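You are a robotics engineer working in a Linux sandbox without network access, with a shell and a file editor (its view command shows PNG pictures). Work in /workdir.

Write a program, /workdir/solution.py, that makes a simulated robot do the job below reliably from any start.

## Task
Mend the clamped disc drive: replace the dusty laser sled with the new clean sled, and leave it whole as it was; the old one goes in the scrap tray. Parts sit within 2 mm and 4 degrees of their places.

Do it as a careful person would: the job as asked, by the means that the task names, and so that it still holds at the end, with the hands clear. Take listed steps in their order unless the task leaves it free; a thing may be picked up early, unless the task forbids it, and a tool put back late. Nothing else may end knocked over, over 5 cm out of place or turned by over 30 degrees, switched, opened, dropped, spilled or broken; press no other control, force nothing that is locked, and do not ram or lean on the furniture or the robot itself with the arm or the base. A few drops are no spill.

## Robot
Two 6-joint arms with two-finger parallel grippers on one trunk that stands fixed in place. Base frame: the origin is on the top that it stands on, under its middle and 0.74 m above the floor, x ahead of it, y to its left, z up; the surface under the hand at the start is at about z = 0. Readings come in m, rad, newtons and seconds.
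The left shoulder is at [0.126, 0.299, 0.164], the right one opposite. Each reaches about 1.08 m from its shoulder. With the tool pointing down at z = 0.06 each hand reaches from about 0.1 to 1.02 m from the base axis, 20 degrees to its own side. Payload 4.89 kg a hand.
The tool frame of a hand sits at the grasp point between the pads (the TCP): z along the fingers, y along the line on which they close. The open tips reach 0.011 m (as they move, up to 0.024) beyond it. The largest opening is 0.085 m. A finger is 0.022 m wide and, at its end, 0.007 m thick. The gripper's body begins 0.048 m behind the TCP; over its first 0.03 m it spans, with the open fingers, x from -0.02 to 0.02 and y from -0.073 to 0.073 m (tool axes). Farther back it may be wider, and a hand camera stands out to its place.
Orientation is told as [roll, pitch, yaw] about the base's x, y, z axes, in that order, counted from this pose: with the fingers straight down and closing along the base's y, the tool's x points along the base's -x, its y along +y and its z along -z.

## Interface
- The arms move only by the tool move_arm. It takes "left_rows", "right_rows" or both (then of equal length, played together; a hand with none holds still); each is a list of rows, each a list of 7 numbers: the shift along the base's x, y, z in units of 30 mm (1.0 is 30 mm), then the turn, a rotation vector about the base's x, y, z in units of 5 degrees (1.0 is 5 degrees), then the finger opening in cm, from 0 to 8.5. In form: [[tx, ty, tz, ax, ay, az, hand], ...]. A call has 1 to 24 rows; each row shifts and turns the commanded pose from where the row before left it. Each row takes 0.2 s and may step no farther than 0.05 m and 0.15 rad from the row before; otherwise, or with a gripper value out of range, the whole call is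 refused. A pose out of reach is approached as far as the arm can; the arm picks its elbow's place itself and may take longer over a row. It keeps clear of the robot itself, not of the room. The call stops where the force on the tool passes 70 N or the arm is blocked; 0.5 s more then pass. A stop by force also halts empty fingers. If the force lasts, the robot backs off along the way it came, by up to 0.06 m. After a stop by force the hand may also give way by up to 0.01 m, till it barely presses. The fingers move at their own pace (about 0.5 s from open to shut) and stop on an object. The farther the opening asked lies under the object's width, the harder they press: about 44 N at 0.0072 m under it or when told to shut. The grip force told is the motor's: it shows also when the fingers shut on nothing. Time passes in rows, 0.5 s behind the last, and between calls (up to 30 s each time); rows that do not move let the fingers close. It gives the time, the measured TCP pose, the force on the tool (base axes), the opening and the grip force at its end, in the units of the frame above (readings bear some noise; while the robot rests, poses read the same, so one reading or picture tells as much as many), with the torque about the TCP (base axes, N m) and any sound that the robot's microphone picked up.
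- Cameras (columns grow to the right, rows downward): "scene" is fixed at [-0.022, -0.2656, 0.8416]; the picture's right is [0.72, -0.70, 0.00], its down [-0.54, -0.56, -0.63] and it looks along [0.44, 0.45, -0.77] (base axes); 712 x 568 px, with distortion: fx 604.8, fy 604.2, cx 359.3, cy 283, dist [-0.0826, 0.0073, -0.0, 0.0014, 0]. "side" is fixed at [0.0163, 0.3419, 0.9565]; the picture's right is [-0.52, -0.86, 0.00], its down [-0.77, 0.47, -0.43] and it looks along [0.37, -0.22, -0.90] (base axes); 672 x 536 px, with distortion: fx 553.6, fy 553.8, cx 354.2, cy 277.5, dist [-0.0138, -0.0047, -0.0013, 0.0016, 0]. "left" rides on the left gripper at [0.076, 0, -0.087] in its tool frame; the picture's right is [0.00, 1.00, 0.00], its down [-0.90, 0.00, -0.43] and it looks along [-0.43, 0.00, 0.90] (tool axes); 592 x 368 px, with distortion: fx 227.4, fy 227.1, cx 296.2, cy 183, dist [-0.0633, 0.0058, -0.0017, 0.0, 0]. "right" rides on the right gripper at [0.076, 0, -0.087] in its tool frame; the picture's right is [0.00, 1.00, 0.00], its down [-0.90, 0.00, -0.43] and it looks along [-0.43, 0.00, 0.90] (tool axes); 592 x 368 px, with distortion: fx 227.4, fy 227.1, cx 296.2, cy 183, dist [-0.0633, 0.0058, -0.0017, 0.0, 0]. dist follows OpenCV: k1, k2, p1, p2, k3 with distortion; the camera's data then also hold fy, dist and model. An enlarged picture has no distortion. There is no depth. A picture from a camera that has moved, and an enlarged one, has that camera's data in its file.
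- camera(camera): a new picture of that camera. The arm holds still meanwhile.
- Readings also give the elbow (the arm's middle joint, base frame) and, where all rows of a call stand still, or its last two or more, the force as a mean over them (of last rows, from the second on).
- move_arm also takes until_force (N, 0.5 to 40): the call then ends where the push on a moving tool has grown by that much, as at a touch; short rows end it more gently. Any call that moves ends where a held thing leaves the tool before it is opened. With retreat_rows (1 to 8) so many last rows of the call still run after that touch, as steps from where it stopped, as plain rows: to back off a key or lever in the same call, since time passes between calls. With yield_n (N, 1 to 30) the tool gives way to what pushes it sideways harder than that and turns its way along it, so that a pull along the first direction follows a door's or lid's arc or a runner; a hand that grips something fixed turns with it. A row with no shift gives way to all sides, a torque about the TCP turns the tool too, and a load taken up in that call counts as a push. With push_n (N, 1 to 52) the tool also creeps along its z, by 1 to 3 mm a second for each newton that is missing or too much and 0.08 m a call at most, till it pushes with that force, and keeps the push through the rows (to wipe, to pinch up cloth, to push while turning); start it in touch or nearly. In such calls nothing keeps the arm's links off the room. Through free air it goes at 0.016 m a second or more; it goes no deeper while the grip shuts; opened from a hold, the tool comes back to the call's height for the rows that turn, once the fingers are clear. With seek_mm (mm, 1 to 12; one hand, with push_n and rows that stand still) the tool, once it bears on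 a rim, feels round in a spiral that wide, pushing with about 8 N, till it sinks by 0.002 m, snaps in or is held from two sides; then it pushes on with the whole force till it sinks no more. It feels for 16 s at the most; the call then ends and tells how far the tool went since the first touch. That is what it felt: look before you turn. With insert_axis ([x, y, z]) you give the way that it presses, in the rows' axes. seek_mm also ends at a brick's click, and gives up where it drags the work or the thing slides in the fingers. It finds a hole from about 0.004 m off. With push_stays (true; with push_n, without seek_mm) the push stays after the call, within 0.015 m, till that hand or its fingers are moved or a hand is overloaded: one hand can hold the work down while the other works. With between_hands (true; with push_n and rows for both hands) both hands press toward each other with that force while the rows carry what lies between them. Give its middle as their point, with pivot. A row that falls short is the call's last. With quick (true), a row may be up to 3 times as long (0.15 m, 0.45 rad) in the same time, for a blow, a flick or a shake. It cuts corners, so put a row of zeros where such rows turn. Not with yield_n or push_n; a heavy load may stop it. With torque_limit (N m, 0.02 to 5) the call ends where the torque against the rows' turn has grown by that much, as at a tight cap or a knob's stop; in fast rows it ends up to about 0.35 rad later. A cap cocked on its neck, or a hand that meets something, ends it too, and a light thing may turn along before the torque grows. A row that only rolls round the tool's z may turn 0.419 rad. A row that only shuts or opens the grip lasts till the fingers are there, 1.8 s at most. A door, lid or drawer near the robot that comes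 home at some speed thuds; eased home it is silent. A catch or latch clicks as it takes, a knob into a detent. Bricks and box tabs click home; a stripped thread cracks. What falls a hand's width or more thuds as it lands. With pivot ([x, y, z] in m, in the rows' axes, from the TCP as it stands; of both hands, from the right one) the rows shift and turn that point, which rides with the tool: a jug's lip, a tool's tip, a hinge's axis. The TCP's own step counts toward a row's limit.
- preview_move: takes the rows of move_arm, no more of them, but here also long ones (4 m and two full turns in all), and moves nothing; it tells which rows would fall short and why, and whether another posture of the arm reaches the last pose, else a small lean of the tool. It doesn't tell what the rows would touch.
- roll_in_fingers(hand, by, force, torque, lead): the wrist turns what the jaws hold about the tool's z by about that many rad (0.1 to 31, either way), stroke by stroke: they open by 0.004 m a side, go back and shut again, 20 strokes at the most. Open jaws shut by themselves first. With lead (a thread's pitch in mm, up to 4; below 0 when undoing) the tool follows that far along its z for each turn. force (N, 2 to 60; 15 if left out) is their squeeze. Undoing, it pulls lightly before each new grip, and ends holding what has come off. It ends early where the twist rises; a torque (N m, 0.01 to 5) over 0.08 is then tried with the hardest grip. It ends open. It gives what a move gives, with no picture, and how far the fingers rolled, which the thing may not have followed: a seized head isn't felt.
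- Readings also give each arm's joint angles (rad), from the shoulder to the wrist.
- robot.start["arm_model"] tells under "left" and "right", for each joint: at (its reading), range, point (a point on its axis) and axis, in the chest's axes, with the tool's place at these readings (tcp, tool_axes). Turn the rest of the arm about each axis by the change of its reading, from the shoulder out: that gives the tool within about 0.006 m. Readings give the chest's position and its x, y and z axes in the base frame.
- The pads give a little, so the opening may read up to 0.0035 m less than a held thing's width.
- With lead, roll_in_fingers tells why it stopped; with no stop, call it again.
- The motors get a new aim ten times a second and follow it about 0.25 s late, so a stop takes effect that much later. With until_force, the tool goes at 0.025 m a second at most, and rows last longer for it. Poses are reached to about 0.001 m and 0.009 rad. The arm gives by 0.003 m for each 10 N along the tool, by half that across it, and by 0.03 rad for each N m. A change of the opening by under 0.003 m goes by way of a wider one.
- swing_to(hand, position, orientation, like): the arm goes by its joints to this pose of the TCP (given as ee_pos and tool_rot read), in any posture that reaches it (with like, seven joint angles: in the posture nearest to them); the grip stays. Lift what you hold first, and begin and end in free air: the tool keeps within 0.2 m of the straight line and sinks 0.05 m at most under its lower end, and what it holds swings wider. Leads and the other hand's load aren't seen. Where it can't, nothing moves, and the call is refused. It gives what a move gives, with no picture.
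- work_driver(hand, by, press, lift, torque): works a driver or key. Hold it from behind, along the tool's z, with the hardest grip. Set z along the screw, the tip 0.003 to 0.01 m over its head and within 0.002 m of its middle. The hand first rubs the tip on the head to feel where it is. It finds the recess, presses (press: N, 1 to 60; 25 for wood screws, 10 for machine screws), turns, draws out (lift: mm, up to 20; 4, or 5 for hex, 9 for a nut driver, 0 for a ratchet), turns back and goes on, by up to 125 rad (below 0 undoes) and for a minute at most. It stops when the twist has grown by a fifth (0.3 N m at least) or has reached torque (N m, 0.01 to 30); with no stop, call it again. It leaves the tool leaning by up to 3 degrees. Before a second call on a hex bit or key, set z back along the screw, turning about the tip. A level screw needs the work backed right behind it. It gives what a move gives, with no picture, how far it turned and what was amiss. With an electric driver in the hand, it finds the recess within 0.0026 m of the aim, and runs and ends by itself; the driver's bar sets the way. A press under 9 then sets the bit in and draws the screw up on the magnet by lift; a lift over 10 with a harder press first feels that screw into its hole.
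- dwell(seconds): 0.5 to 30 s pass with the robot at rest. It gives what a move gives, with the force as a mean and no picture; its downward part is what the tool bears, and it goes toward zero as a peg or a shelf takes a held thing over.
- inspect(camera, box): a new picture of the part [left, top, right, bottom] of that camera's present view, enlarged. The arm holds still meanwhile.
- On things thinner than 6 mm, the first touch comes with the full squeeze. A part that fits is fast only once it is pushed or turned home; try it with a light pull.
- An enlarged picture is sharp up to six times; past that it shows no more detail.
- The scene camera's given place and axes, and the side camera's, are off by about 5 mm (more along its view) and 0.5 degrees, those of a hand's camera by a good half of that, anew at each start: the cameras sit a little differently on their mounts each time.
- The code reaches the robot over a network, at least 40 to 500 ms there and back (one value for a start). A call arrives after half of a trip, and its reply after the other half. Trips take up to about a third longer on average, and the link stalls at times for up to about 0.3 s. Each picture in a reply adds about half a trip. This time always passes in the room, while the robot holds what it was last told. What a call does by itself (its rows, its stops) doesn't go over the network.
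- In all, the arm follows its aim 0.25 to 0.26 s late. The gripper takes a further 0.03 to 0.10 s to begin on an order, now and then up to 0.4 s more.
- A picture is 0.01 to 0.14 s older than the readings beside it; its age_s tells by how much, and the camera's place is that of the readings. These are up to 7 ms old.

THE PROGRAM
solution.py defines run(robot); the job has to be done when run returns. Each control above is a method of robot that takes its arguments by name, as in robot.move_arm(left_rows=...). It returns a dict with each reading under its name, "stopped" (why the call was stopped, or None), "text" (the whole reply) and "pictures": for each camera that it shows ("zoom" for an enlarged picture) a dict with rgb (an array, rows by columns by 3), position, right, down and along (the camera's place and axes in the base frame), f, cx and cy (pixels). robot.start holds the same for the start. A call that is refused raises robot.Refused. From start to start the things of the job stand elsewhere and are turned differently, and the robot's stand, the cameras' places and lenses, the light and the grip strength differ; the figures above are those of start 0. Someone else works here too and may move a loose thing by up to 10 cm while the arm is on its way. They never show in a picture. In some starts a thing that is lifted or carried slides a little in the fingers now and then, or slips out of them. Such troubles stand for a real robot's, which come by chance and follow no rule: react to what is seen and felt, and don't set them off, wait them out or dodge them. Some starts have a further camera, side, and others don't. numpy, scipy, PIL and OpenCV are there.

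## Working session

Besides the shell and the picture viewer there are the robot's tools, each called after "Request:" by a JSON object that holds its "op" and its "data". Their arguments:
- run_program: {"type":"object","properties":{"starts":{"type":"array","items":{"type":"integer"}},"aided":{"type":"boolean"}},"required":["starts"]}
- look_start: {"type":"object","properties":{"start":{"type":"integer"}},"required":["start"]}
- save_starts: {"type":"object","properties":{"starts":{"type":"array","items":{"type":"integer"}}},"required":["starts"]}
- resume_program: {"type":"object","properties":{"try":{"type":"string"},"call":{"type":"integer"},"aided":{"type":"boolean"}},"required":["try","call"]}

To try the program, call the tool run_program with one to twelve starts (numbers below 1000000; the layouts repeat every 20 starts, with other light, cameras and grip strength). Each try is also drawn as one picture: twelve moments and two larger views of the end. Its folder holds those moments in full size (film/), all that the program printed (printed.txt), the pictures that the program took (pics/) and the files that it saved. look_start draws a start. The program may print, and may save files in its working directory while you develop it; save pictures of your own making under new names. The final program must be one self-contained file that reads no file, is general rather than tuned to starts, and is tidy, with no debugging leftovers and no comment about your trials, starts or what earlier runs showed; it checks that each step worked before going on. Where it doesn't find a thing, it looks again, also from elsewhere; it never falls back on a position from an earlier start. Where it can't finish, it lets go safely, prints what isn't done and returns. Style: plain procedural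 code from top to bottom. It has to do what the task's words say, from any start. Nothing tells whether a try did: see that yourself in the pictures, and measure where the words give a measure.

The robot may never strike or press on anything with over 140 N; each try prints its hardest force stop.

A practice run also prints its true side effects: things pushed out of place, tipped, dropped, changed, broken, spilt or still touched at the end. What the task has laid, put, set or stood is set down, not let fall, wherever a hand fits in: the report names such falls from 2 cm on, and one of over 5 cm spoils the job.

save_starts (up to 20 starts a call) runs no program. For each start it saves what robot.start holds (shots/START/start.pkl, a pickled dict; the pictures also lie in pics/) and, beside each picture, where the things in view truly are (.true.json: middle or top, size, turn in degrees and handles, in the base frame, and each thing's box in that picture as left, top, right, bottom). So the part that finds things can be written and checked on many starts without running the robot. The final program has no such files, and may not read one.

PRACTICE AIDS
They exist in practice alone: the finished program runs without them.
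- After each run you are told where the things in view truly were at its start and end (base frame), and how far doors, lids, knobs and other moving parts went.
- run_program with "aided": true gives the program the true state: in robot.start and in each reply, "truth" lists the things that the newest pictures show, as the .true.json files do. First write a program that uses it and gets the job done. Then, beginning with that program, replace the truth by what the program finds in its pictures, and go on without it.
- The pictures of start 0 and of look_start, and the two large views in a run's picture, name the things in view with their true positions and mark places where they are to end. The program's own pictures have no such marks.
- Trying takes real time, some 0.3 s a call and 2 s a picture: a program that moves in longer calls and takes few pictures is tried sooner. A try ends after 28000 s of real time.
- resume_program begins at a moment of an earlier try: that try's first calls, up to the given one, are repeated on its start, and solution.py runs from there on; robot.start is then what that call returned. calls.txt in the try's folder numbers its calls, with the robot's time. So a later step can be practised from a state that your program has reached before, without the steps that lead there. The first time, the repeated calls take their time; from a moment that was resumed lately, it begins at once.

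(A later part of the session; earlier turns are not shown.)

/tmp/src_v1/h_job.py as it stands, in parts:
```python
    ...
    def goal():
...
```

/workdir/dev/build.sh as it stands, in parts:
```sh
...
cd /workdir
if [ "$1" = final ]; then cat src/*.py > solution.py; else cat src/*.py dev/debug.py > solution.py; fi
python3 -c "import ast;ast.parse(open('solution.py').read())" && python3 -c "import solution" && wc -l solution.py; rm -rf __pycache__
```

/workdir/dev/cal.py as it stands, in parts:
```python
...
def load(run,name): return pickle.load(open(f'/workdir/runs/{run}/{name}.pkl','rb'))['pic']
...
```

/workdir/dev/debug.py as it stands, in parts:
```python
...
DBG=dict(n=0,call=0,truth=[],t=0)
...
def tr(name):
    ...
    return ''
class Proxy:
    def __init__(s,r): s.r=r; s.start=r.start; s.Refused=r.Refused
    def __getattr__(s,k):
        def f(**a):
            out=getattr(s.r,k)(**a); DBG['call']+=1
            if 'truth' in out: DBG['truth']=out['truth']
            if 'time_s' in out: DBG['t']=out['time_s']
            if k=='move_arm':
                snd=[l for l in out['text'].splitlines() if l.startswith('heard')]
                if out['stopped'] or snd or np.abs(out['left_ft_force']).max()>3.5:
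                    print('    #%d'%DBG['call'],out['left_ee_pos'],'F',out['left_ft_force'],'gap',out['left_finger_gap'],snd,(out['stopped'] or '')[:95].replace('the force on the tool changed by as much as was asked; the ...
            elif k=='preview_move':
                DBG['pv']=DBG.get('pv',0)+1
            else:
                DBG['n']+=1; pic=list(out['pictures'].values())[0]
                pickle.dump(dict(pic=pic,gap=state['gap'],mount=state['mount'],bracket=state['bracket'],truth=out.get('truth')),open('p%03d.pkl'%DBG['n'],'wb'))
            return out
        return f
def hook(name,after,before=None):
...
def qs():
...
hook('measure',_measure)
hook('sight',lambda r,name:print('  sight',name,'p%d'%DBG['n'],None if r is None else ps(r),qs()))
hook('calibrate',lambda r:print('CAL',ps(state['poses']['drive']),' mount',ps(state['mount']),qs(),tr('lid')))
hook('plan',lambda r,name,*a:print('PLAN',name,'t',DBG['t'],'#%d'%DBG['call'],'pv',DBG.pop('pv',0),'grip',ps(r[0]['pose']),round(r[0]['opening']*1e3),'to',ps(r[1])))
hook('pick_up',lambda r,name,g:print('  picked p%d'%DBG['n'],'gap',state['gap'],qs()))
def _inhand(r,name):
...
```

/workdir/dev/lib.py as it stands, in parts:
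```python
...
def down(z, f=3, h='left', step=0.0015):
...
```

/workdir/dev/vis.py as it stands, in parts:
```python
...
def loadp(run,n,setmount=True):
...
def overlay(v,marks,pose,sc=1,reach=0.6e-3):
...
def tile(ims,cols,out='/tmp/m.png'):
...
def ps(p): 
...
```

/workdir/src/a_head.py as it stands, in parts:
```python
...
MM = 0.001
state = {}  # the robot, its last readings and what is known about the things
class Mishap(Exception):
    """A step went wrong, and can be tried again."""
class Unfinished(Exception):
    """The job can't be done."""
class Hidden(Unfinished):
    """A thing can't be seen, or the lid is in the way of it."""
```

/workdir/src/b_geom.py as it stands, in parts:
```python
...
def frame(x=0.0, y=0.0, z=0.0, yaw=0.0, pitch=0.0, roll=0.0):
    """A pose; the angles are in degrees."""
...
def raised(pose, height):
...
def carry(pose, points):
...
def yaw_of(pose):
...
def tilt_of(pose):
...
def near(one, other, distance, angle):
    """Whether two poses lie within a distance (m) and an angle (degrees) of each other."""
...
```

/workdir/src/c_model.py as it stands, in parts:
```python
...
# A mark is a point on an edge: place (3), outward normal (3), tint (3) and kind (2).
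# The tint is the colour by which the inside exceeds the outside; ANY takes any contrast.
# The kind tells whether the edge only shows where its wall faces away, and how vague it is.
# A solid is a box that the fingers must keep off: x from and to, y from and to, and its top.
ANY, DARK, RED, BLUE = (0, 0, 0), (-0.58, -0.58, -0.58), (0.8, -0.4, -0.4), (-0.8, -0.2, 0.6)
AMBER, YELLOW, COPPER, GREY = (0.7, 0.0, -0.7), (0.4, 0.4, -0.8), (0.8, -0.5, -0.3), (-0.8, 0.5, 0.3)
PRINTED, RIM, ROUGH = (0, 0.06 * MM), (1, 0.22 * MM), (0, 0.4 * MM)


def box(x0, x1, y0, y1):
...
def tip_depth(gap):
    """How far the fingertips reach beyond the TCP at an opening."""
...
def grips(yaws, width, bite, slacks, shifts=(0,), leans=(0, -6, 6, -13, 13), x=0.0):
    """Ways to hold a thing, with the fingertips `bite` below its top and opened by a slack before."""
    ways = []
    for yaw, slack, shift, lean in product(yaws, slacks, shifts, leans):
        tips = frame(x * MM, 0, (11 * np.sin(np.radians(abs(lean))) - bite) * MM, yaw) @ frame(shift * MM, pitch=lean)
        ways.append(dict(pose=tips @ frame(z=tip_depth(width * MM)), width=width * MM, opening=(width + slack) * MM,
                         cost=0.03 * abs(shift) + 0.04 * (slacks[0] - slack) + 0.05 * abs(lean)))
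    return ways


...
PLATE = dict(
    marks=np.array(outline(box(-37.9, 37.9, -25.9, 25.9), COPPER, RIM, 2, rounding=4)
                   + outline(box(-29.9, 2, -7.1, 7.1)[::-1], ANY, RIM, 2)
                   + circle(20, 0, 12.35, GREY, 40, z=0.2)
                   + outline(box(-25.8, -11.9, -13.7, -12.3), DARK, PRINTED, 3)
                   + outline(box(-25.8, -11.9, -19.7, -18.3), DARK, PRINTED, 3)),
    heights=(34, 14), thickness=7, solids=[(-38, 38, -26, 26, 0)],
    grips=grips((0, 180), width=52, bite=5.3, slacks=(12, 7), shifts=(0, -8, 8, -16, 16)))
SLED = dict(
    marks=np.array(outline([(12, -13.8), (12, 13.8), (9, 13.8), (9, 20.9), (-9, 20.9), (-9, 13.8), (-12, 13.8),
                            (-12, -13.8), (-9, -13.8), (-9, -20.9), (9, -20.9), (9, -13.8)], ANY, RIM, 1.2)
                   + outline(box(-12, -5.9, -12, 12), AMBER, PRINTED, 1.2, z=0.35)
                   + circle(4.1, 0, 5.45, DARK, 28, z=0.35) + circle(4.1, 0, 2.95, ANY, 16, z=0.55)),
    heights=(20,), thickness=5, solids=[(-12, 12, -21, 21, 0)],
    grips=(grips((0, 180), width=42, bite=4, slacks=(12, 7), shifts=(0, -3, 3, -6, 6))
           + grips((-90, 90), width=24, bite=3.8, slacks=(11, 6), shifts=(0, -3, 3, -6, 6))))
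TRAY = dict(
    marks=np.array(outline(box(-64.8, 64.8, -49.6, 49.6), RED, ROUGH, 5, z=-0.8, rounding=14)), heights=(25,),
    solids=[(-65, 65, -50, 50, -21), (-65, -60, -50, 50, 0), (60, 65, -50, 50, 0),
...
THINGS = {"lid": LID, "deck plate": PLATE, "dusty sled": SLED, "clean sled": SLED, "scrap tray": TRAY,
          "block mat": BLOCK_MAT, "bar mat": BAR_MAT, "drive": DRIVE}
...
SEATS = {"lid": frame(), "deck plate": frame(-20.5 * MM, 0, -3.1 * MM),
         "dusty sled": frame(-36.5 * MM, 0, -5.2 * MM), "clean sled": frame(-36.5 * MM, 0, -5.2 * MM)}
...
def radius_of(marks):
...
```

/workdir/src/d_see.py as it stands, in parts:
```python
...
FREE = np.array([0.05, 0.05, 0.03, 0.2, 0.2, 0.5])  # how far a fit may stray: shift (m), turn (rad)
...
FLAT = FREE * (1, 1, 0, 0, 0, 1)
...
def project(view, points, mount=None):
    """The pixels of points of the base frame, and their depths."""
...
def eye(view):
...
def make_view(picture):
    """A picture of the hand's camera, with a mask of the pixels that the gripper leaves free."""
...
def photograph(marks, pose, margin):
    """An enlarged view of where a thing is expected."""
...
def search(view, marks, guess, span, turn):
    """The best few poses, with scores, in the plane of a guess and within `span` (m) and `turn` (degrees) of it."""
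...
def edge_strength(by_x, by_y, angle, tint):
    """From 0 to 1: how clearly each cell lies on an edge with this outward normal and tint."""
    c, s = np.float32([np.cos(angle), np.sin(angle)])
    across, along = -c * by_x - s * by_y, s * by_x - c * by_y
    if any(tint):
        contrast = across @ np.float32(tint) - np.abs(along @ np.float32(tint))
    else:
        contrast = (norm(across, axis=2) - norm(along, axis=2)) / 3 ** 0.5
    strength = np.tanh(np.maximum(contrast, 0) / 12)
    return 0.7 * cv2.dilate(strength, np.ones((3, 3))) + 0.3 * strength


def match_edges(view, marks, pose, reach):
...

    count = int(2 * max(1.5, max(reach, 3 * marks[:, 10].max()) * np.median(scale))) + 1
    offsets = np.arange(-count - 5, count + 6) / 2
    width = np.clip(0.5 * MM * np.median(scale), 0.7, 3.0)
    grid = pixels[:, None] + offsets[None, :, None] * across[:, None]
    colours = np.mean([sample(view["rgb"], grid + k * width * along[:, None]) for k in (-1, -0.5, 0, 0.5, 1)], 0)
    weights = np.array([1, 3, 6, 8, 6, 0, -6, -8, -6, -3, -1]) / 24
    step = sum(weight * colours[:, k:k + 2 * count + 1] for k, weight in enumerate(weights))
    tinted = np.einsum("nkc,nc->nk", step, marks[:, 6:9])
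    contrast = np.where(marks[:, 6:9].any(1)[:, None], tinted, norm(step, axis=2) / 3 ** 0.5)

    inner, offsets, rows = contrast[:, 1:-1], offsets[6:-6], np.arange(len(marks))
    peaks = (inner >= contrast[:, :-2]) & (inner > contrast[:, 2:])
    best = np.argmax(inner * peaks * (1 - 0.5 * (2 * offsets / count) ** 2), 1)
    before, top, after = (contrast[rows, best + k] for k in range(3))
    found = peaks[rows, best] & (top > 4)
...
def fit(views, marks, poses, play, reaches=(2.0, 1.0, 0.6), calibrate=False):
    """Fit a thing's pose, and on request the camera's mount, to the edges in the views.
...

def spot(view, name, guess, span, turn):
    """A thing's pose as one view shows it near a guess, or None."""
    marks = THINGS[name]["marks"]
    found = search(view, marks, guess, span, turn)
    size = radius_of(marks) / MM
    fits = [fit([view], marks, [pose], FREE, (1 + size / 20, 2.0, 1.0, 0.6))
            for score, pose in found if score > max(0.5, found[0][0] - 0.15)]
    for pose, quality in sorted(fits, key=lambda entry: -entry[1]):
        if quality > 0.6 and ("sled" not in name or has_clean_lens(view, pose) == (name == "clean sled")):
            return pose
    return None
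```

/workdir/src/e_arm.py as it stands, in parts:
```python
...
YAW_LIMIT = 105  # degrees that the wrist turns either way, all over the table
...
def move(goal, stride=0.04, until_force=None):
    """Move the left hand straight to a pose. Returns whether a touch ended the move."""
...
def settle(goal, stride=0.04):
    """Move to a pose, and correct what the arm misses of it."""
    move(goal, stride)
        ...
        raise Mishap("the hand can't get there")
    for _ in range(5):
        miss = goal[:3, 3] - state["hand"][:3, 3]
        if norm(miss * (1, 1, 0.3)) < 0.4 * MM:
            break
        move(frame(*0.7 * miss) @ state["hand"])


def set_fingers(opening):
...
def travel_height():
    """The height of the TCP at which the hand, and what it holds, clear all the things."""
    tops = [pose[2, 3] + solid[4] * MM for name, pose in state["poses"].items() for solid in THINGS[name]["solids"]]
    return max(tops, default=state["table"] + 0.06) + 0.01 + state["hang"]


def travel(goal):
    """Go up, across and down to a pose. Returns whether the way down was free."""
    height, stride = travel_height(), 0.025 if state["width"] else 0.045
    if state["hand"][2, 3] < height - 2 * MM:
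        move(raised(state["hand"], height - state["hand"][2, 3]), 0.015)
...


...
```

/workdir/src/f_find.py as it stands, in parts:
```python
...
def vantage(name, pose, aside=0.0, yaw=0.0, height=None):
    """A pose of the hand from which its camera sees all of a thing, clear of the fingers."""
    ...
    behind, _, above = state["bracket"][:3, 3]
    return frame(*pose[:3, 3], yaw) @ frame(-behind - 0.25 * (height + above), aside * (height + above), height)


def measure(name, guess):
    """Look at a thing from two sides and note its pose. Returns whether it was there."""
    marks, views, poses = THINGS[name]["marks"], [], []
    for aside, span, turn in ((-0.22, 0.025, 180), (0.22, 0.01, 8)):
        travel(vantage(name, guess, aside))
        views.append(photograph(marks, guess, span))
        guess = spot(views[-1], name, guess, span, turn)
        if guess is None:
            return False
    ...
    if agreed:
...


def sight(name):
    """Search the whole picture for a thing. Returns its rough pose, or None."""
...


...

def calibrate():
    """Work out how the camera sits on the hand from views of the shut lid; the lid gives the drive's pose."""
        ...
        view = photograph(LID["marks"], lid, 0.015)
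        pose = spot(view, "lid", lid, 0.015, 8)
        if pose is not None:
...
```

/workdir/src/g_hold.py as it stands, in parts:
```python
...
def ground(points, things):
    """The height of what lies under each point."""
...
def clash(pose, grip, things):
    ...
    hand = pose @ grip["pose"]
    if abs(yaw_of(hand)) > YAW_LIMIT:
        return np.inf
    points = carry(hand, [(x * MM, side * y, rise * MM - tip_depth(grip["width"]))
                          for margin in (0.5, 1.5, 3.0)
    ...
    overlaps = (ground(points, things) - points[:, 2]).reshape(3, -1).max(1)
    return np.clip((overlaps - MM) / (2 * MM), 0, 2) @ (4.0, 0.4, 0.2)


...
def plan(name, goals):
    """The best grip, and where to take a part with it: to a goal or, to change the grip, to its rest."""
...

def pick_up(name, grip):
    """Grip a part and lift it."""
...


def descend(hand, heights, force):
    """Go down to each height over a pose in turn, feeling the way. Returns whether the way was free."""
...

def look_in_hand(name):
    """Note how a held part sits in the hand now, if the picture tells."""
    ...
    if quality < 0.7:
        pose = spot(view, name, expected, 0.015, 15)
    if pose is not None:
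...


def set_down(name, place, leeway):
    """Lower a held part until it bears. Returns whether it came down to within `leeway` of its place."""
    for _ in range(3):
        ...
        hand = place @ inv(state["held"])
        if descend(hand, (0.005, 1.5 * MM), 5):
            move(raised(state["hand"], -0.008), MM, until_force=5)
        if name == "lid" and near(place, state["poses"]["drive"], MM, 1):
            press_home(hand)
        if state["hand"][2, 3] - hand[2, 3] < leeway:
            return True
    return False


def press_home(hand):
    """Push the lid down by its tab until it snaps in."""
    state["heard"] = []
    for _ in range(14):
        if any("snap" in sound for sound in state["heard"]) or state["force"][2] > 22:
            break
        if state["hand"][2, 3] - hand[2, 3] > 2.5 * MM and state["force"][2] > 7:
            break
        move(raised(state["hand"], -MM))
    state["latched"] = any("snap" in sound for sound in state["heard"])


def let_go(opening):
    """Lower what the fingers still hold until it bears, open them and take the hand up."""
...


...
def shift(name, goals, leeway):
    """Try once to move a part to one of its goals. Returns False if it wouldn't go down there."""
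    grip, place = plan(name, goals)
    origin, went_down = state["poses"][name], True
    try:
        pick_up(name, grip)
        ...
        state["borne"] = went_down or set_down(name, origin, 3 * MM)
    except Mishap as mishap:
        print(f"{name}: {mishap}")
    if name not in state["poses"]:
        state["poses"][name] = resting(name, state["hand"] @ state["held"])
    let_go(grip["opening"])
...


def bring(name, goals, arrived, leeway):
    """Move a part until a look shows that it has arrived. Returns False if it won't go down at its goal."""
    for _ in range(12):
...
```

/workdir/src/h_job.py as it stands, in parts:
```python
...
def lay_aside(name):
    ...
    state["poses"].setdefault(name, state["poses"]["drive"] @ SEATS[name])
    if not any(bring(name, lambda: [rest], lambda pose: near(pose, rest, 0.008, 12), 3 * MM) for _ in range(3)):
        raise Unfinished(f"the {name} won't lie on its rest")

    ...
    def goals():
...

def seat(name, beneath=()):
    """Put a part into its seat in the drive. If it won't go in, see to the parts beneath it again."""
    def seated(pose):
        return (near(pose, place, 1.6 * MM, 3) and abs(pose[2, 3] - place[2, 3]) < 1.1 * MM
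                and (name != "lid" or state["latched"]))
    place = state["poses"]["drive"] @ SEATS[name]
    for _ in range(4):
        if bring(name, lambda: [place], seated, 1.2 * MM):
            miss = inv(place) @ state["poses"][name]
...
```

```bash
cd /workdir && cat > dev/t11.py <<'EOF'
exec(open('/workdir/dev/vis.py').read())
run='/workdir/runs/016_start11'
P=frame(.39209,.31184,.02203,-19.93,-1.0,-46.08)
ims=[]
for n in (73,74,75,76):
    v=loadp(run,n)
    f=search(v,PLATE['marks'],P,0.02,180)
    print(n,[round(s,2) for s,p in f], 'view angle',np.degrees(np.arccos((eye(v)-P[:3,3])@P[:3,2]/norm(eye(v)-P[:3,3]))))
    q,ql=fit([v],PLATE['marks'],[P],FREE,(3.3,2,1,.6)); print(ps(q),ql)
    im=overlay(v,PLATE['marks'],q,sc=3 if n>73 else 1)
    if n>73:
        c=np.int32(project(v,P[None,:3,3])[0][0]*3); im=im[max(0,c[1]-184):c[1]+184,c[0]-296:c[0]+296]
    ims.append(im)
tile(ims,2)
EOF
python dev/t11.py
```

```text
73 [0.48, 0.3, 0.23] view angle 69.22446655164339
392.83 311.67 23.22 | -45.59 -0.09 -19.88 0.7716049382716049
74 [0.38, 0.24, 0.23] view angle 57.21850819621671
392.54 311.29 22.10 | -45.99 -1.10 -20.15 0.8027210884353742
75 [0.45, 0.3, 0.28] view angle 38.20213881205255
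392.09 311.84 22.04 | -46.08 -0.98 -19.94 0.8757396449704142
76 [0.34, 0.24, 0.22] view angle 64.34849860047025
393.04 311.42 22.15 | -46.24 0.11 -19.75 0.8106508875739645
```

View /tmp/m.png

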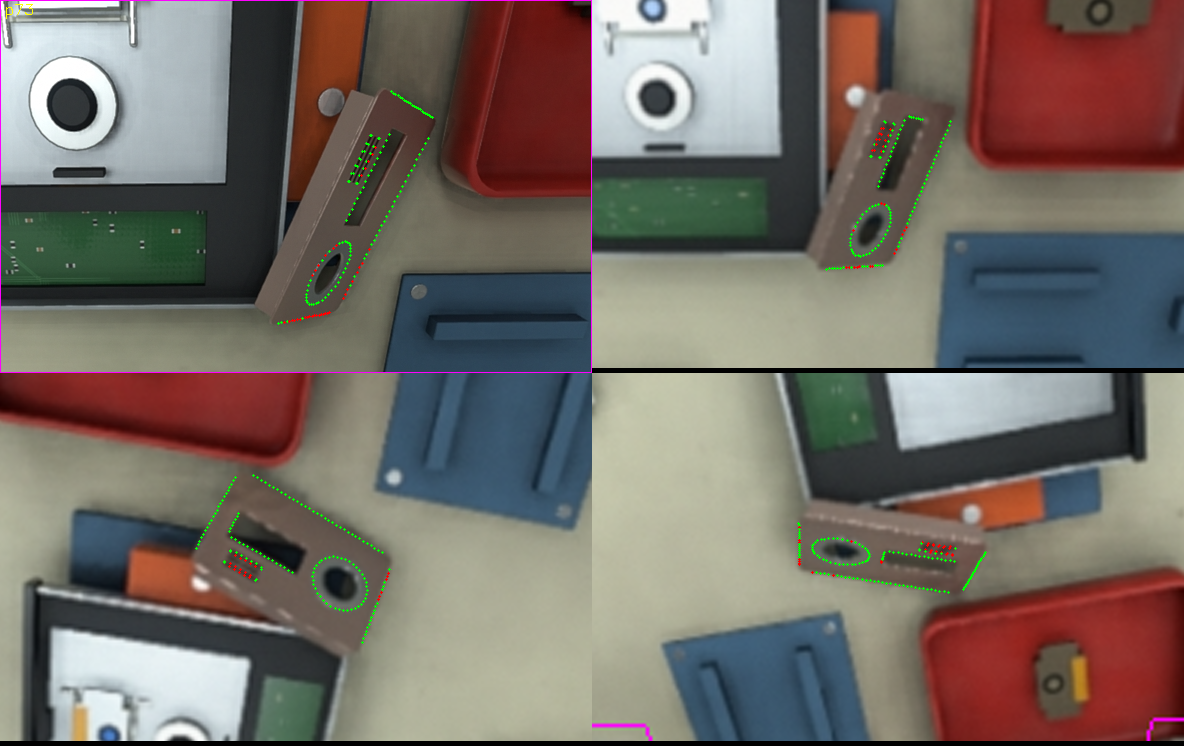

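```bash
cd /workdir && cp -r src /tmp/src_v2 && cat > dev/t12.py <<'EOF'
exec(open('/workdir/dev/vis.py').read())
import time
run='/workdir/runs/016_start11'
P=frame(.39209,.31184,.02203,-19.93,-1.0,-46.08)
ATT=[frame()]+[frame(yaw=a)@frame(pitch=t) for t,n in ((22,6),(42,12),(58,12)) for a in np.arange(n)*360/n]
src=open('/workdir/src/d_see.py').read()
for k in (1,2,3):
    exec(src.replace("contrast = across @ np.float32(tint) - np.abs(along @ np.float32(tint))","contrast = %d*(across @ np.float32(tint) - np.abs(along @ np.float32(tint)))"%k))
    for n in (73,74,75,76):
        v=loadp(run,n)
        f=search(v,PLATE['marks'],P,0.02,180)
        found=[e for h in (0.014,0.03) for A in ATT for e in search(v,PLATE['marks'],frame(.388,.2905,h)@A,0.05,180)]
        found.sort(key=lambda e:-e[0])
        res=[]
        for s,p in found[:12]:
            q,ql=fit([v],PLATE['marks'],[p],FREE,(3.3,2,1,.6)); res.append('%.2f/%.2f%s'%(s,ql,'*' if near(q,P,.004,4) else ''))
        print(k,n,'true %.2f'%f[0][0],' '.join(res))
EOF
time python dev/t12.py
```

```text
1 73 true 0.48 0.44/0.21 0.43/0.22 0.43/0.24 0.42/0.29 0.42/0.24 0.41/0.23 0.40/0.22 0.40/0.35 0.39/0.24 0.39/0.28 0.38/0.34 0.38/0.32
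1 74 true 0.38 0.43/0.34 0.42/0.33 0.41/0.36 0.40/0.38 0.39/0.35 0.39/0.36 0.39/0.34 0.38/0.23 0.38/0.24 0.38/0.34 0.38/0.23 0.38/0.18
1 75 true 0.45 0.44/0.43 0.43/0.39 0.42/0.59 0.42/0.35 0.42/0.88* 0.41/0.42 0.40/0.39 0.40/0.47 0.40/0.88* 0.40/0.44 0.40/0.42 0.39/0.42
1 76 true 0.34 0.40/0.38 0.39/0.25 0.39/0.34 0.38/0.39 0.38/0.37 0.38/0.19 0.38/0.35 0.38/0.22 0.37/0.21 0.37/0.31 0.37/0.39 0.37/0.36
2 73 true 0.62 0.49/0.31 0.49/0.21 0.47/0.22 0.47/0.23 0.47/0.24 0.46/0.26 0.46/0.35 0.45/0.38 0.45/0.34 0.44/0.23 0.44/0.34 0.44/0.17
2 74 true 0.52 0.50/0.34 0.50/0.35 0.49/0.22 0.49/0.37 0.49/0.33 0.48/0.35 0.48/0.36 0.48/0.49 0.48/0.24 0.47/0.31 0.47/0.28 0.47/0.34
2 75 true 0.62 0.61/0.39 0.60/0.59 0.58/0.88* 0.56/0.41 0.56/0.47 0.56/0.42 0.55/0.88* 0.55/0.43 0.55/0.59 0.55/0.41 0.54/0.41 0.54/0.25
2 76 true 0.49 0.47/0.37 0.47/0.38 0.47/0.37 0.46/0.33 0.46/0.32 0.46/0.33 0.46/0.39 0.45/0.27 0.45/0.20 0.45/0.27 0.45/0.22 0.44/0.38
3 73 true 0.70 0.51/0.31 0.51/0.21 0.50/0.38 0.50/0.35 0.50/0.16 0.49/0.34 0.49/0.19 0.48/0.24 0.48/0.17 0.48/0.25 0.48/0.26 0.48/0.33
3 74 true 0.61 0.58/0.35 0.57/0.33 0.56/0.28 0.55/0.22 0.55/0.54 0.54/0.37 0.53/0.35 0.53/0.49 0.53/0.44 0.53/0.36 0.53/0.31 0.53/0.25
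3 75 true 0.72 0.69/0.39 0.68/0.59 0.68/0.88* 0.66/0.41 0.66/0.47 0.65/0.88* 0.65/0.41 0.64/0.37 0.64/0.28 0.64/0.43 0.62/0.88* 0.61/0.89*
3 76 true 0.58 0.53/0.32 0.53/0.38 0.52/0.37 0.52/0.33 0.51/0.37 0.51/0.32 0.51/0.29 0.51/0.27 0.51/0.29 0.51/0.27 0.50/0.33 0.50/0.29
real	1m5.890s
user	1m4.562s
sys	0m1.480s
```

```bash
cd /workdir && python - <<'EOF'
import json,glob
for s in range(20):
    fs=glob.glob(f'shots/{s}/pics/*.true.json')+glob.glob(f'shots/{s}/*.true.json')
    seen={}
    for f in fs:
        d=json.load(open(f))
        for t in (d if isinstance(d,list) else d.get('things',d.get('truth',[]))):
            seen[t['name']]=t
    if s==0: print(seen.get('leaflet'))
    l=seen.get('leaflet'); c=seen.get('clean sled'); lid=seen.get('taped drive lid')
    print(s, l and (l['centre'],l.get('size'),l['yaw']), lid and lid['centre'][:2], c and c['centre'][:2])
EOF
```

```text
{'name': 'leaflet', 'centre': [0.615, 0.044, 0.133], 'size': [0.42, 0.193, 0.265], 'yaw': -91.0, 'tilt': 0, 'foot_top_z': [0.0, 0.265], 'box': [-14, 156, 189, 372]}
0 ([0.615, 0.044, 0.133], [0.42, 0.193, 0.265], -91.0) [0.356, 0.172] [0.347, -0.157]
1 ([0.616, 0.116, 0.133], [0.42, 0.193, 0.265], -87.0) [0.356, 0.222] [0.301, -0.122]
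2 ([0.624, 0.122, 0.133], [0.42, 0.193, 0.265], -91.0) [0.356, 0.222] [0.337, -0.106]
3 ([0.622, 0.128, 0.133], [0.42, 0.193, 0.265], -92.0) [0.356, 0.222] [0.337, -0.107]
4 ([0.624, 0.127, 0.133], [0.42, 0.193, 0.265], -91.0) [0.356, 0.222] [0.299, -0.097]
5 ([0.625, 0.215, 0.133], [0.42, 0.193, 0.265], -90.0) [0.356, 0.322] [0.316, -0.042]
6 ([0.61, 0.103, 0.133], [0.42, 0.193, 0.265], -88.0) [0.356, 0.222] [0.3, -0.09]
7 ([0.605, 0.122, 0.133], [0.42, 0.193, 0.265], -84.0) [0.356, 0.222] [0.318, -0.136]
8 ([0.558, 0.246, 0.133], [0.42, 0.193, 0.265], -84.0) [0.306, 0.372] [0.25, 0.06]
9 ([0.603, 0.057, 0.133], [0.42, 0.193, 0.265], -85.0) [0.356, 0.222] [0.342, -0.141]
10 ([0.599, 0.042, 0.133], [0.42, 0.193, 0.265], -83.0) [0.356, 0.172] [0.356, -0.18]
11 ([0.608, 0.024, 0.133], [0.42, 0.193, 0.265], -87.0) [0.356, 0.222] [0.341, -0.119]
12 ([0.606, 0.103, 0.133], [0.42, 0.193, 0.265], -85.0) [0.356, 0.222] [0.355, -0.096]
13 ([0.622, 0.112, 0.133], [0.42, 0.193, 0.265], -88.0) [0.356, 0.222] [0.305, -0.141]
14 ([0.59, 0.181, 0.133], [0.42, 0.193, 0.265], -81.0) [0.356, 0.322] [0.339, -0.01]
15 ([0.596, 0.074, 0.133], [0.42, 0.193, 0.265], -82.0) [0.356, 0.172] [0.348, -0.146]
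16 ([0.614, 0.22, 0.133], [0.42, 0.193, 0.265], -90.0) [0.356, 0.322] [0.335, -0.031]
17 ([0.621, 0.066, 0.133], [0.42, 0.193, 0.265], -88.0) [0.356, 0.222] [0.352, -0.108]
18 ([0.623, 0.126, 0.133], [0.42, 0.193, 0.265], -89.0) [0.356, 0.222] [0.3, -0.09]
19 ([0.6, 0.169, 0.133], [0.42, 0.193, 0.265], -85.0) [0.356, 0.272] [0.347, -0.075]
```

```bash
cd /workdir && python - <<'EOF'
import re
def sub(path, old, new):
    s=open(path).read()
    assert s.count(old)==1,(path,old,s.count(old))
    open(path,'w').write(s.replace(old,new))

# ---- model
p='src/c_model.py'
sub(p,"# The tint is the colour by which the inside exceeds the outside; ANY takes any contrast.\n",
      "# The tint is the colour by which the inside exceeds the outside, given the stronger the fainter\n# it shows; ANY takes any contrast.\n")
sub(p,"(0.8, -0.5, -0.3), (-0.8, 0.5, 0.3)","(2.4, -1.5, -0.9), (-2.4, 1.5, 0.9)")
sub(p,"0.05 * abs(lean)))","0.03 * abs(lean)))")
sub(p,'''    grips=grips((0, 180), width=52, bite=5.3, slacks=(12, 7), shifts=(0, -8, 8, -16, 16)))''',
'''    grips=(grips((0, 180), width=52, bite=5.3, slacks=(12, 7), shifts=(0, -8, 8, -16, 16))
           + grips((0, 180), width=52, bite=12, slacks=(12,), shifts=(0, -12, 12), leans=STEEP)
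           + grips((-90, 90), width=76, bite=12, slacks=(8,), shifts=(0, -8, 8), leans=STEEP)))''')
sub(p,'''           + grips((-90, 90), width=24, bite=3.8, slacks=(11, 6), shifts=(0, -3, 3, -6, 6))))''',
'''           + grips((-90, 90), width=24, bite=3.8, slacks=(11, 6), shifts=(0, -3, 3, -6, 6))
           + grips((0, 180), width=42, bite=10, slacks=(12,), shifts=(0, -4, 4), leans=STEEP)
           + grips((-90, 90), width=24, bite=10, slacks=(11,), shifts=(0, -5, 5), leans=STEEP)))''')
sub(p,"PRINTED, RIM, ROUGH = (0, 0.06 * MM), (1, 0.22 * MM), (0, 0.4 * MM)\n",
      "PRINTED, RIM, ROUGH = (0, 0.06 * MM), (1, 0.22 * MM), (0, 0.4 * MM)\nSTEEP = (-35, -22, 22, 35)  # leans of the grips for a part that has fallen against something\n")

# ---- seeing
p='src/d_see.py'
sub(p,'''    tinted = np.einsum("nkc,nc->nk", step, marks[:, 6:9])
''','''    tinted = np.einsum("nkc,nc->nk", step, marks[:, 6:9]) / (norm(marks[:, 6:9], axis=1, keepdims=True) + 1e-9)
''')
sub(p,'''def spot(view, name, guess, span, turn):
    """A thing's pose as one view shows it near a guess, or None."""
    marks = THINGS[name]["marks"]
    found = search(view, marks, guess, span, turn)
    size = radius_of(marks) / MM
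    fits = [fit([view], marks, [pose], FREE, (1 + size / 20, 2.0, 1.0, 0.6))
            for score, pose in found if score > max(0.5, found[0][0] - 0.15)]
''','''def best_first(entries, count):
    return sorted(entries, key=lambda entry: -entry[0])[:count]


def spot(view, name, guesses, span, turn):
    """A thing's pose as one view shows it near any of the guesses, or None."""
    marks = THINGS[name]["marks"]
    found = best_first([entry for guess in guesses for entry in search(view, marks, guess, span, turn)], 12)
    size = radius_of(marks) / MM
    fits = [fit([view], marks, [pose], FREE, (1 + size / 20, 2.0, 1.0, 0.6))
            for score, pose in found if score > max(0.45, found[0][0] - 0.15)]
''')

# ---- arm
p='src/e_arm.py'
sub(p,'''    for _ in range(5):
        miss = goal[:3, 3] - state["hand"][:3, 3]
        if norm(miss * (1, 1, 0.3)) < 0.4 * MM:
            break
''','''    for _ in range(6):
        miss = goal[:3, 3] - state["hand"][:3, 3]
        if norm(miss) < 0.35 * MM or norm(state["force"]) > 5:
            break
''')
sub(p,'''    tops = [pose[2, 3] + solid[4] * MM for name, pose in state["poses"].items() for solid in THINGS[name]["solids"]]
''','''    tops = [carry(pose, MM * np.array([x, y, solid[4]]))[2] for name, pose in state["poses"].items()
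            for solid in THINGS[name]["solids"] for x, y in box(*solid[:4])]
''')
sub(p,'''    height, stride = travel_height(), 0.025 if state["width"] else 0.045
''','''    height = travel_height() + 0.05 * max(abs(goal[2, 1]), abs(state["hand"][2, 1]))
    stride = 0.025 if state["width"] else 0.045
''')

# ---- finding
p='src/f_find.py'
sub(p,'''    return frame(*pose[:3, 3], yaw) @ frame(-behind - 0.25 * (height + above), aside * (height + above), height)
''','''    hand = frame(*pose[:3, 3], yaw) @ frame(-behind - 0.25 * (height + above), aside * (height + above), height)
    if "drive" in state["poses"]:  # the leaflet stands behind the drive
        hand[0, 3] = min(hand[0, 3], state["poses"]["drive"][0, 3] + (0.125 if yaw else 0.16))
    return hand
''')
sub(p,'''    for aside, span, turn in ((-0.22, 0.025, 180), (0.22, 0.01, 8)):
        travel(vantage(name, guess, aside))
        views.append(photograph(marks, guess, span))
        guess = spot(views[-1], name, guess, span, turn)
''','''    yaw = 0 if tilt_of(guess) < 18 else np.copysign(90, -guess[1, 2])
    facing = 0.4 * frame(yaw=yaw)[:3, 1] @ guess[:3, 2]
    for aside, span, turn in ((-0.22, 0.025, 180), (0.22, 0.01, 8)):
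        travel(vantage(name, guess, facing + aside, yaw))
        views.append(photograph(marks, guess, span))
        guess = spot(views[-1], name, [guess], span, turn)
''')
s=open(p).read()
a=s.index('def sight(name)'); b=s.index('def calibrate')
s=s[:a]+'''def sight(name, lookout):
    """Search a whole picture for a thing that lies flat. Returns its rough pose, or None."""
    travel(lookout)
    thing, view = THINGS[name], make_view(state["robot"].camera(camera="left")["pictures"]["left"])
    x, y, z = eye(view)
    found = [entry for height in thing["heights"]
             for entry in search(view, thing["marks"], frame(x + 0.3 * z, y, state["table"] + height * MM), z, 180)]
    for score, guess in best_first(found, 3):
        if score > 0.65:
            pose = spot(photograph(thing["marks"], guess, 0.015), name, [guess], 0.015, 180)
            if pose is not None and -0.02 < pose[2, 3] - state["table"] < 0.07:
                return pose
    return None


def sight_leaning(name, place, aside, yaw):
    """Search round a place for a part at any slant that faces the camera. Returns its rough pose, or None."""
    travel(vantage(name, place, aside, yaw, 0.15))
    view = photograph(THINGS[name]["marks"], place, 0.06)
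    toward = eye(view) - place[:3, 3]
    guesses = [frame(*place[:2, 3], state["table"] + height, 360 * k / count, tilt) for height in (0.014, 0.032)
               for tilt, count in ((0, 1), (22, 6), (42, 12), (58, 12), (74, 12)) for k in range(count)]
    return spot(view, name, [guess for guess in guesses if guess[:3, 2] @ toward > 0.6 * norm(toward)], 0.06, 180)


def guesses_for(name):
    """Where a thing may be: where it was, what shows round there, and what shows all over the table."""
    last_seen = state["poses"].get(name)
    if last_seen is not None:
        yield last_seen
        x, y = last_seen[:2, 3]
        for yaw in (0, -80, 80):
            yield sight(name, frame(min(x, 0.48), y, state["table"] + 0.22, yaw))
        for aside, yaw in ((-0.5, 0), (0.5, 0), (0.5, -90), (-0.5, 90), (0.4, 90)):
            yield sight_leaning(name, last_seen, aside, yaw)
    for x, yaw in ((0.38, 0), (0.27, 0), (0.46, 0), (0.36, -80), (0.36, 80)):
        for y in sorted((-0.15, 0.18, 0.5), key=lambda y: abs(y - state["hand"][1, 3])):
            yield sight(name, frame(x, y, state["table"] + 0.29, yaw))


def find(name):
    """A thing's present pose."""
    if not any(guess is not None and measure(name, guess) for guess in guesses_for(name)):
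        raise Hidden(f"the {name} is nowhere to be seen")
    return state["poses"][name]


'''+s[b:]
s=s.replace('spot(view, "lid", lid, 0.015, 8)','spot(view, "lid", [lid], 0.015, 8)')
open(p,'w').write(s)

# ---- holding
p='src/g_hold.py'
sub(p,'''    if abs(yaw_of(hand)) > YAW_LIMIT:
        return np.inf
''','''    if abs(yaw_of(hand)) > YAW_LIMIT or tilt_of(hand) > 50:
        return np.inf
''')
sub(p,'''    return np.clip((overlaps - MM) / (2 * MM), 0, 2) @ (4.0, 0.4, 0.2)
''','''    camera = carry(hand, [(x, y, 0.068) for x in (-0.06, -0.1) for y in (-0.03, 0, 0.03)])
    if (ground(camera, things) > camera[:, 2]).any():
        return np.inf
    return np.clip((overlaps - MM) / (2 * MM), 0, 2) @ (4.0, 0.4, 0.2) + (tilt_of(hand) / 35) ** 2
''')
s=open(p).read()
a=s.index('def pick_up'); b=s.index('def look_in_hand')
s=s[:a]+'''def descend(poses, force):
    """Go to each pose in turn, feeling the way. Returns whether the way was free."""
    for pose in poses:
        if move(pose, 2 * MM, until_force=force):
            return False
        settle(pose)
    return True


def pick_up(name, grip):
    """Grip a part and lift it."""
    thing, pose = THINGS[name], state["poses"][name]
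    state["opening"] = grip["opening"]
    if not travel(pose @ grip["pose"] @ frame(z=0.02)):
        raise Mishap("the hand met something on the way down")
    pose, quality = fit([photograph(thing["marks"], pose, 0.006)], thing["marks"], [pose], FLAT)
    if quality < 0.6:
        raise Mishap("it is no longer where it was")
    hand = pose @ grip["pose"]
    state["failed"].append(hand)

    # The fingers lengthen as they close, so they first feel how much room there is under them.
    room = tip_depth(grip["width"]) - tip_depth(grip["opening"]) + 0.7 * MM
    if descend([hand @ frame(z=0.008), hand], 4):
        move(hand @ frame(z=-room - 1.3 * MM), MM, until_force=3)
    lacking = max(0.0, room + (inv(hand) @ state["hand"])[2, 3])
    if lacking > 2.2 * MM:
        raise Mishap("the fingers met something on the way down")
    hand = hand @ frame(z=lacking)
    settle(hand)
    set_fingers(max(0.0, grip["width"] - 0.009))
    if abs(state["gap"] - grip["width"]) > min(3 * MM, grip["width"] / 2):
        raise Mishap("the fingers didn't close on it")
    del state["poses"][name]
    droop = radius_of(thing["marks"]) * (0.1 + np.sin(np.radians(tilt_of(pose))))
    state.update(width=grip["width"], held=inv(hand) @ pose, failed=[],
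                 hang=grip["pose"][2, 3] + thing["thickness"] * MM + droop)
    move(raised(state["hand"], 0.009), 0.003)


'''+s[b:]
s=s.replace("spot(view, name, expected, 0.015, 15)","spot(view, name, [expected], 0.015, 15)")
open(p,'w').write(s)
sub(p,'''def set_down(name, place, leeway):
    """Lower a held part until it bears. Returns whether it came down to within `leeway` of its place."""''',
'''def set_down(name, place, leeway):
    """Lower a held part until it bears. Returns whether it came down to within `leeway` of its place."""''')
sub(p,'''        if descend(hand, (0.005, 1.5 * MM), 5):
            move(raised(state["hand"], -0.008), MM, until_force=5)
        if name == "lid" and near(place, state["poses"]["drive"], MM, 1):
            press_home(hand)
        if state["hand"][2, 3] - hand[2, 3] < leeway:
            return True
''','''        if descend([raised(hand, 0.005), raised(hand, 1.5 * MM)], 5):
            move(raised(state["hand"], -0.008), MM, until_force=5)
        if name == "lid" and near(place, state["poses"]["drive"], MM, 1):
            press_home(hand)
        above = state["hand"][2, 3] - hand[2, 3]
        if above < leeway:
            settle(raised(hand, above + 0.2 * MM))
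            return True
''')
sub(p,'''    """Try once to move a part to one of its goals. Returns False if it wouldn't go down there."""
    grip, place = plan(name, goals)
    origin, went_down = state["poses"][name], True
''','''    """Try once to move a part to one of its goals. Returns False if it fell, or wouldn't go down there."""
    grip, place = plan(name, goals)
    origin, went_down = state["poses"][name], True
''')
sub(p,'''    except Mishap as mishap:
        print(f"{name}: {mishap}")
    if name not in state["poses"]:''','''    except Mishap as mishap:
        print(f"{name}: {mishap}")
        went_down = name in state["poses"]
    if name not in state["poses"]:''')
sub(p,'''"""Move a part until a look shows that it has arrived. Returns False if it won't go down at its goal."""''',
'''"""Move a part until a look shows that it has arrived. Returns False if it falls or won't go down."""''')

p='src/h_job.py'
sub(p,"3 * MM) for _ in range(3)):\n        raise Unfinished(f\"the {name} won't lie","3 * MM) for _ in range(8)):\n        raise Unfinished(f\"the {name} won't lie")
sub(p,"3 * MM) for _ in range(3)):\n        raise Unfinished(f\"the {name} won't go in the","3 * MM) for _ in range(8)):\n        raise Unfinished(f\"the {name} won't go in the")
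sub(p,'''def seat(name, beneath=()):''','''def sled_shows_in_window():
    """Whether the window of the seated deck plate shows the sled in its seat."""
    marks = SLED["marks"][np.abs(SLED["marks"][:, 1]) < 4.5 * MM]
    place = state["poses"]["drive"] @ SEATS["clean sled"]
    travel(vantage("clean sled", place))
    pose, quality = fit([photograph(marks, place, 0.012)], marks, [place], FLAT * (1, 1, 1, 1, 1, 0.05))
    return quality > 0.5 and near(pose, place, 1.5 * MM, 4)


def seat(name, beneath=()):''')
sub(p,"near(pose, place, 1.6 * MM, 3)","near(pose, place, 1.4 * MM, 3)")
sub(p,'''    for _ in range(4):
        if bring(name, lambda: [place], seated, 1.2 * MM):''','''    for _ in range(8):
        if bring(name, lambda: [place], seated, 2 * MM) and (name != "deck plate" or sled_shows_in_window()):''')

p='dev/debug.py'
sub(p,"hook('sight',lambda r,name:print('  sight',name,'p%d'%DBG['n'],None if r is None else ps(r),qs()))",
"hook('sight',lambda r,name,*a:print('  sight',name,'p%d'%DBG['n'],None if r is None else ps(r),qs()))\n"
"hook('sight_leaning',lambda r,name,*a:print('  leaning',name,'p%d'%DBG['n'],None if r is None else ps(r),qs(),tr(name)))\n"
"hook('sled_shows_in_window',lambda r:print('  window p%d'%DBG['n'],r,ps(inv(state['poses']['drive']@SEATS['clean sled'])@DBG['qs'][-1][2]),qs(),tr('clean sled')))")
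sub(p,"print('  picked p%d'%DBG['n'],'gap',state['gap'],qs())","print('  picked p%d'%DBG['n'],'gap',state['gap'],'lacking %.1f'%(-1e3*(state['held']@g['pose'])[2,3]*-1),qs())")
EOF
cat dev/build.sh; dev/build.sh; python -c "import solution"
```

```text
#!/bin/bash
cd /workdir
if [ "$1" = final ]; then cat src/*.py > solution.py; else cat src/*.py dev/debug.py > solution.py; fi
python3 -c "import ast;ast.parse(open('solution.py').read())" && python3 -c "import solution" && wc -l solution.py; rm -rf __pycache__
991 solution.py
```

```bash
cd /workdir && python - <<'EOF'
def sub(path, old, new):
    s=open(path).read()
    assert s.count(old)==1,(path,old,s.count(old))
    open(path,'w').write(s.replace(old,new))
p='src/g_hold.py'
sub(p,'''        if descend([raised(hand, 0.005), raised(hand, 1.5 * MM)], 5):
            move(raised(state["hand"], -0.008), MM, until_force=5)
        if name == "lid" and near(place, state["poses"]["drive"], MM, 1):
            press_home(hand)
        above = state["hand"][2, 3] - hand[2, 3]
        if above < leeway:
            settle(raised(hand, above + 0.2 * MM))
            return True
''','''        state["heard"] = []
        if descend([raised(hand, 0.005), raised(hand, 1.5 * MM)], 5):
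            move(raised(state["hand"], -0.008), MM, until_force=5)
        above = state["hand"][2, 3] - hand[2, 3]
        if name == "lid" and near(place, state["poses"]["drive"], MM, 1):
            if press_home(hand):
                return True
        elif above < leeway:
            settle(raised(hand, above + 0.2 * MM))
            return True
''')
s=open(p).read()
a=s.index('def press_home'); b=s.index('def let_go')
s=s[:a]+'''def press_home(hand):
    """Push the lid down by its tab. Returns whether it snapped in."""
    for _ in range(14):
        state["latched"] = any("snap" in sound for sound in state["heard"])
        if state["latched"] or state["force"][2] > (7 if state["hand"][2, 3] - hand[2, 3] > 2.5 * MM else 22):
            break
        move(raised(state["hand"], -MM))
    return state["latched"]


'''+s[b:]
open(p,'w').write(s)

p='dev/debug.py'
sub(p,"            out=getattr(s.r,k)(**a); DBG['call']+=1\n","""            rows=a.get('left_rows')
            if k=='move_arm' and DROP and state['width'] and rows and len(rows)>3 and np.hypot(*rows[0][:2])>0.3 and RNG.random()<DROP and DBG.get('drops',0)<MAXDROPS:
                i=RNG.integers(0,len(rows)-2); w=min(8.5,state['width']*100+1.2)
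                s.r.move_arm(left_rows=rows[:i]+[r[:6]+[w] for r in rows[i:i+2]])
                s.r.dwell(seconds=0.5)
                out=s.r.move_arm(left_rows=[[0.0]*6+[rows[0][6]]]*3); DBG['call']+=2; DBG['drops']=DBG.get('drops',0)+1
                out['stopped']='TEST DROP'
            else: out=getattr(s.r,k)(**a)
            DBG['call']+=1
""")
sub(p,"class Proxy:","DROP,MAXDROPS=0.0,8\nRNG=np.random.default_rng()\nclass Proxy:")
EOF
sed -i 's/^DROP,MAXDROPS=.*/DROP,MAXDROPS=0.0,8/' dev/debug.py; dev/build.sh; for d in runs/01[2345]_* runs/016_start{13,16,17,18,19,26,28,32,41,48}; do rm -f $d/*.pkl; done
```

```text
1001 solution.py
```

Request:
{"op": "run_program", "data": {"starts": [11,15,17,13], "aided": true}}

```text
start 11: the program ran to its end; ended at 697 s after 556 calls; force stops 0; side effects: none; picture: runs/017_start11/film.png
truly, at the start (base frame, m): clean sled middle [0.341, -0.119, 0.006], turned -120.0 degrees; taped drive lid middle [0.356, 0.222, 0.043], turned -90.0 degrees; drv scrap top [0.32, 0.395, 0.004], turned -90.0 degrees; leaflet middle [0.608, 0.024, 0.133], turned -87.0 degrees; scrap tray middle [0.32, 0.395, 0.013], turned -90.0 degrees
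truly, at the end (base frame, m): clean sled middle [0.319, 0.222, 0.028], turned -90.0 degrees; taped drive lid middle [0.356, 0.222, 0.043], turned -90.0 degrees; dusty laser sled middle [0.32, 0.395, 0.007], turned -90.0 degrees; drv scrap top [0.321, 0.394, 0.004], turned -90.0 degrees; scrap tray middle [0.321, 0.394, 0.013], turned -90.0 degrees; fan motor middle [0.44, -0.494, 0.041], turned -90.0 degrees; heater coil middle [0.43, -0.595, 0.031], turned -90.0 degrees; lint filter middle [0.325, -0.56, 0.041], turned -90.0 degrees; intake grille middle [0.325, -0.51, 0.041], turned -90.0 degrees; nozzle grille middle [0.315, -0.61, 0.03], turned -90.0 degrees; leaflet middle [0.623, -0.83, 0.133], turned -90.0 degrees
0.8/0.1 0.4/0.2 0.2/0.0 MENDED
END t 697.1 calls 556 pics 88 cpu 28

start 15: the program ran to its end; ended at 566 s after 526 calls; force stops 0; side effects: none; picture: runs/017_start15/film.png
truly, at the start (base frame, m): clean sled middle [0.348, -0.146, 0.006], turned -104.0 degrees; taped drive lid middle [0.356, 0.172, 0.043], turned -90.0 degrees; drv scrap top [0.32, 0.345, 0.004], turned -90.0 degrees; leaflet middle [0.596, 0.074, 0.133], turned -82.0 degrees; scrap tray middle [0.32, 0.345, 0.013], turned -90.0 degrees
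truly, at the end (base frame, m): clean sled middle [0.319, 0.172, 0.028], turned -90.0 degrees; taped drive lid middle [0.356, 0.172, 0.043], turned -90.0 degrees; dusty laser sled middle [0.32, 0.345, 0.007], turned -90.0 degrees; drv scrap top [0.32, 0.345, 0.004], turned -90.0 degrees; scrap tray middle [0.32, 0.345, 0.013], turned -90.0 degrees; fan motor middle [0.44, -0.544, 0.041], turned -90.0 degrees; heater coil middle [0.43, -0.645, 0.031], turned -90.0 degrees; intake grille middle [0.325, -0.56, 0.041], turned -90.0 degrees; lint filter middle [0.325, -0.61, 0.041], turned -90.0 degrees; nozzle grille middle [0.315, -0.66, 0.03], turned -90.0 degrees; leaflet middle [0.596, 0.074, 0.133], turned -82.0 degrees; leaflet middle [0.624, -0.88, 0.133], turned -90.0 degrees
0.4/0.2 0.7/0.1 0.3/0.1 MENDED
END t 566.0 calls 526 pics 88 cpu 30

start 17: the program ran to its end; ended at 661 s after 569 calls; force stops 0; side effects: none; picture: runs/017_start17/film.png
truly, at the start (base frame, m): clean sled middle [0.352, -0.108, 0.006], turned -97.0 degrees; taped drive lid middle [0.356, 0.222, 0.043], turned -90.0 degrees; drv scrap top [0.32, 0.395, 0.004], turned -90.0 degrees; leaflet middle [0.621, 0.066, 0.133], turned -88.0 degrees; scrap tray middle [0.32, 0.395, 0.013], turned -90.0 degrees
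truly, at the end (base frame, m): clean sled middle [0.32, 0.221, 0.028], turned -90.0 degrees; deck plate middle [0.335, 0.221, 0.029], turned -90.0 degrees; taped drive lid middle [0.356, 0.222, 0.043], turned -90.0 degrees; dusty laser sled middle [0.32, 0.394, 0.007], turned -90.0 degrees; drv scrap top [0.32, 0.394, 0.004], turned -90.0 degrees; scrap tray middle [0.32, 0.394, 0.013], turned -90.0 degrees; fan motor middle [0.44, -0.494, 0.041], turned -90.0 degrees; heater coil middle [0.43, -0.595, 0.031], turned -90.0 degrees; lint filter middle [0.325, -0.56, 0.041], turned -90.0 degrees; intake grille middle [0.325, -0.51, 0.041], turned -90.0 degrees; nozzle grille middle [0.315, -0.61, 0.03], turned -90.0 degrees; leaflet middle [0.623, -0.83, 0.133], turned -90.0 degrees
lid: it slipped out of the fingers
lid: it slipped out of the fingers
0.9/0.3 0.3/0.1 0.4/0.2 MENDED
END t 661.0 calls 569 pics 95 cpu 30

start 13: the program ran to its end; ended at 689 s after 457 calls; force stops 0; side effects: none; picture: runs/017_start13/film.png
truly, at the start (base frame, m): clean sled middle [0.305, -0.141, 0.006], turned -85.0 degrees; taped drive lid middle [0.356, 0.222, 0.043], turned -90.0 degrees; drv scrap top [0.32, 0.395, 0.004], turned -90.0 degrees; leaflet middle [0.622, 0.112, 0.133], turned -88.0 degrees; scrap tray middle [0.32, 0.395, 0.013], turned -90.0 degrees
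truly, at the end (base frame, m): clean sled middle [0.319, 0.221, 0.028], turned -90.0 degrees; taped drive lid middle [0.356, 0.222, 0.043], turned -90.0 degrees; dusty laser sled middle [0.321, 0.395, 0.007], turned -90.0 degrees; drv scrap top [0.32, 0.394, 0.004], turned -90.0 degrees; scrap tray middle [0.32, 0.394, 0.013], turned -90.0 degrees; fan motor middle [0.44, -0.494, 0.041], turned -90.0 degrees; heater coil middle [0.43, -0.595, 0.031], turned -90.0 degrees; lint filter middle [0.325, -0.56, 0.041], turned -90.0 degrees; intake grille middle [0.325, -0.51, 0.041], turned -90.0 degrees; nozzle grille middle [0.315, -0.61, 0.03], turned -90.0 degrees; leaflet middle [0.623, -0.83, 0.133], turned -90.0 degrees
0.3/0.2 0.7/0.5 0.1/0.2 MENDED
END t 688.5 calls 457 pics 81 cpu 27
```

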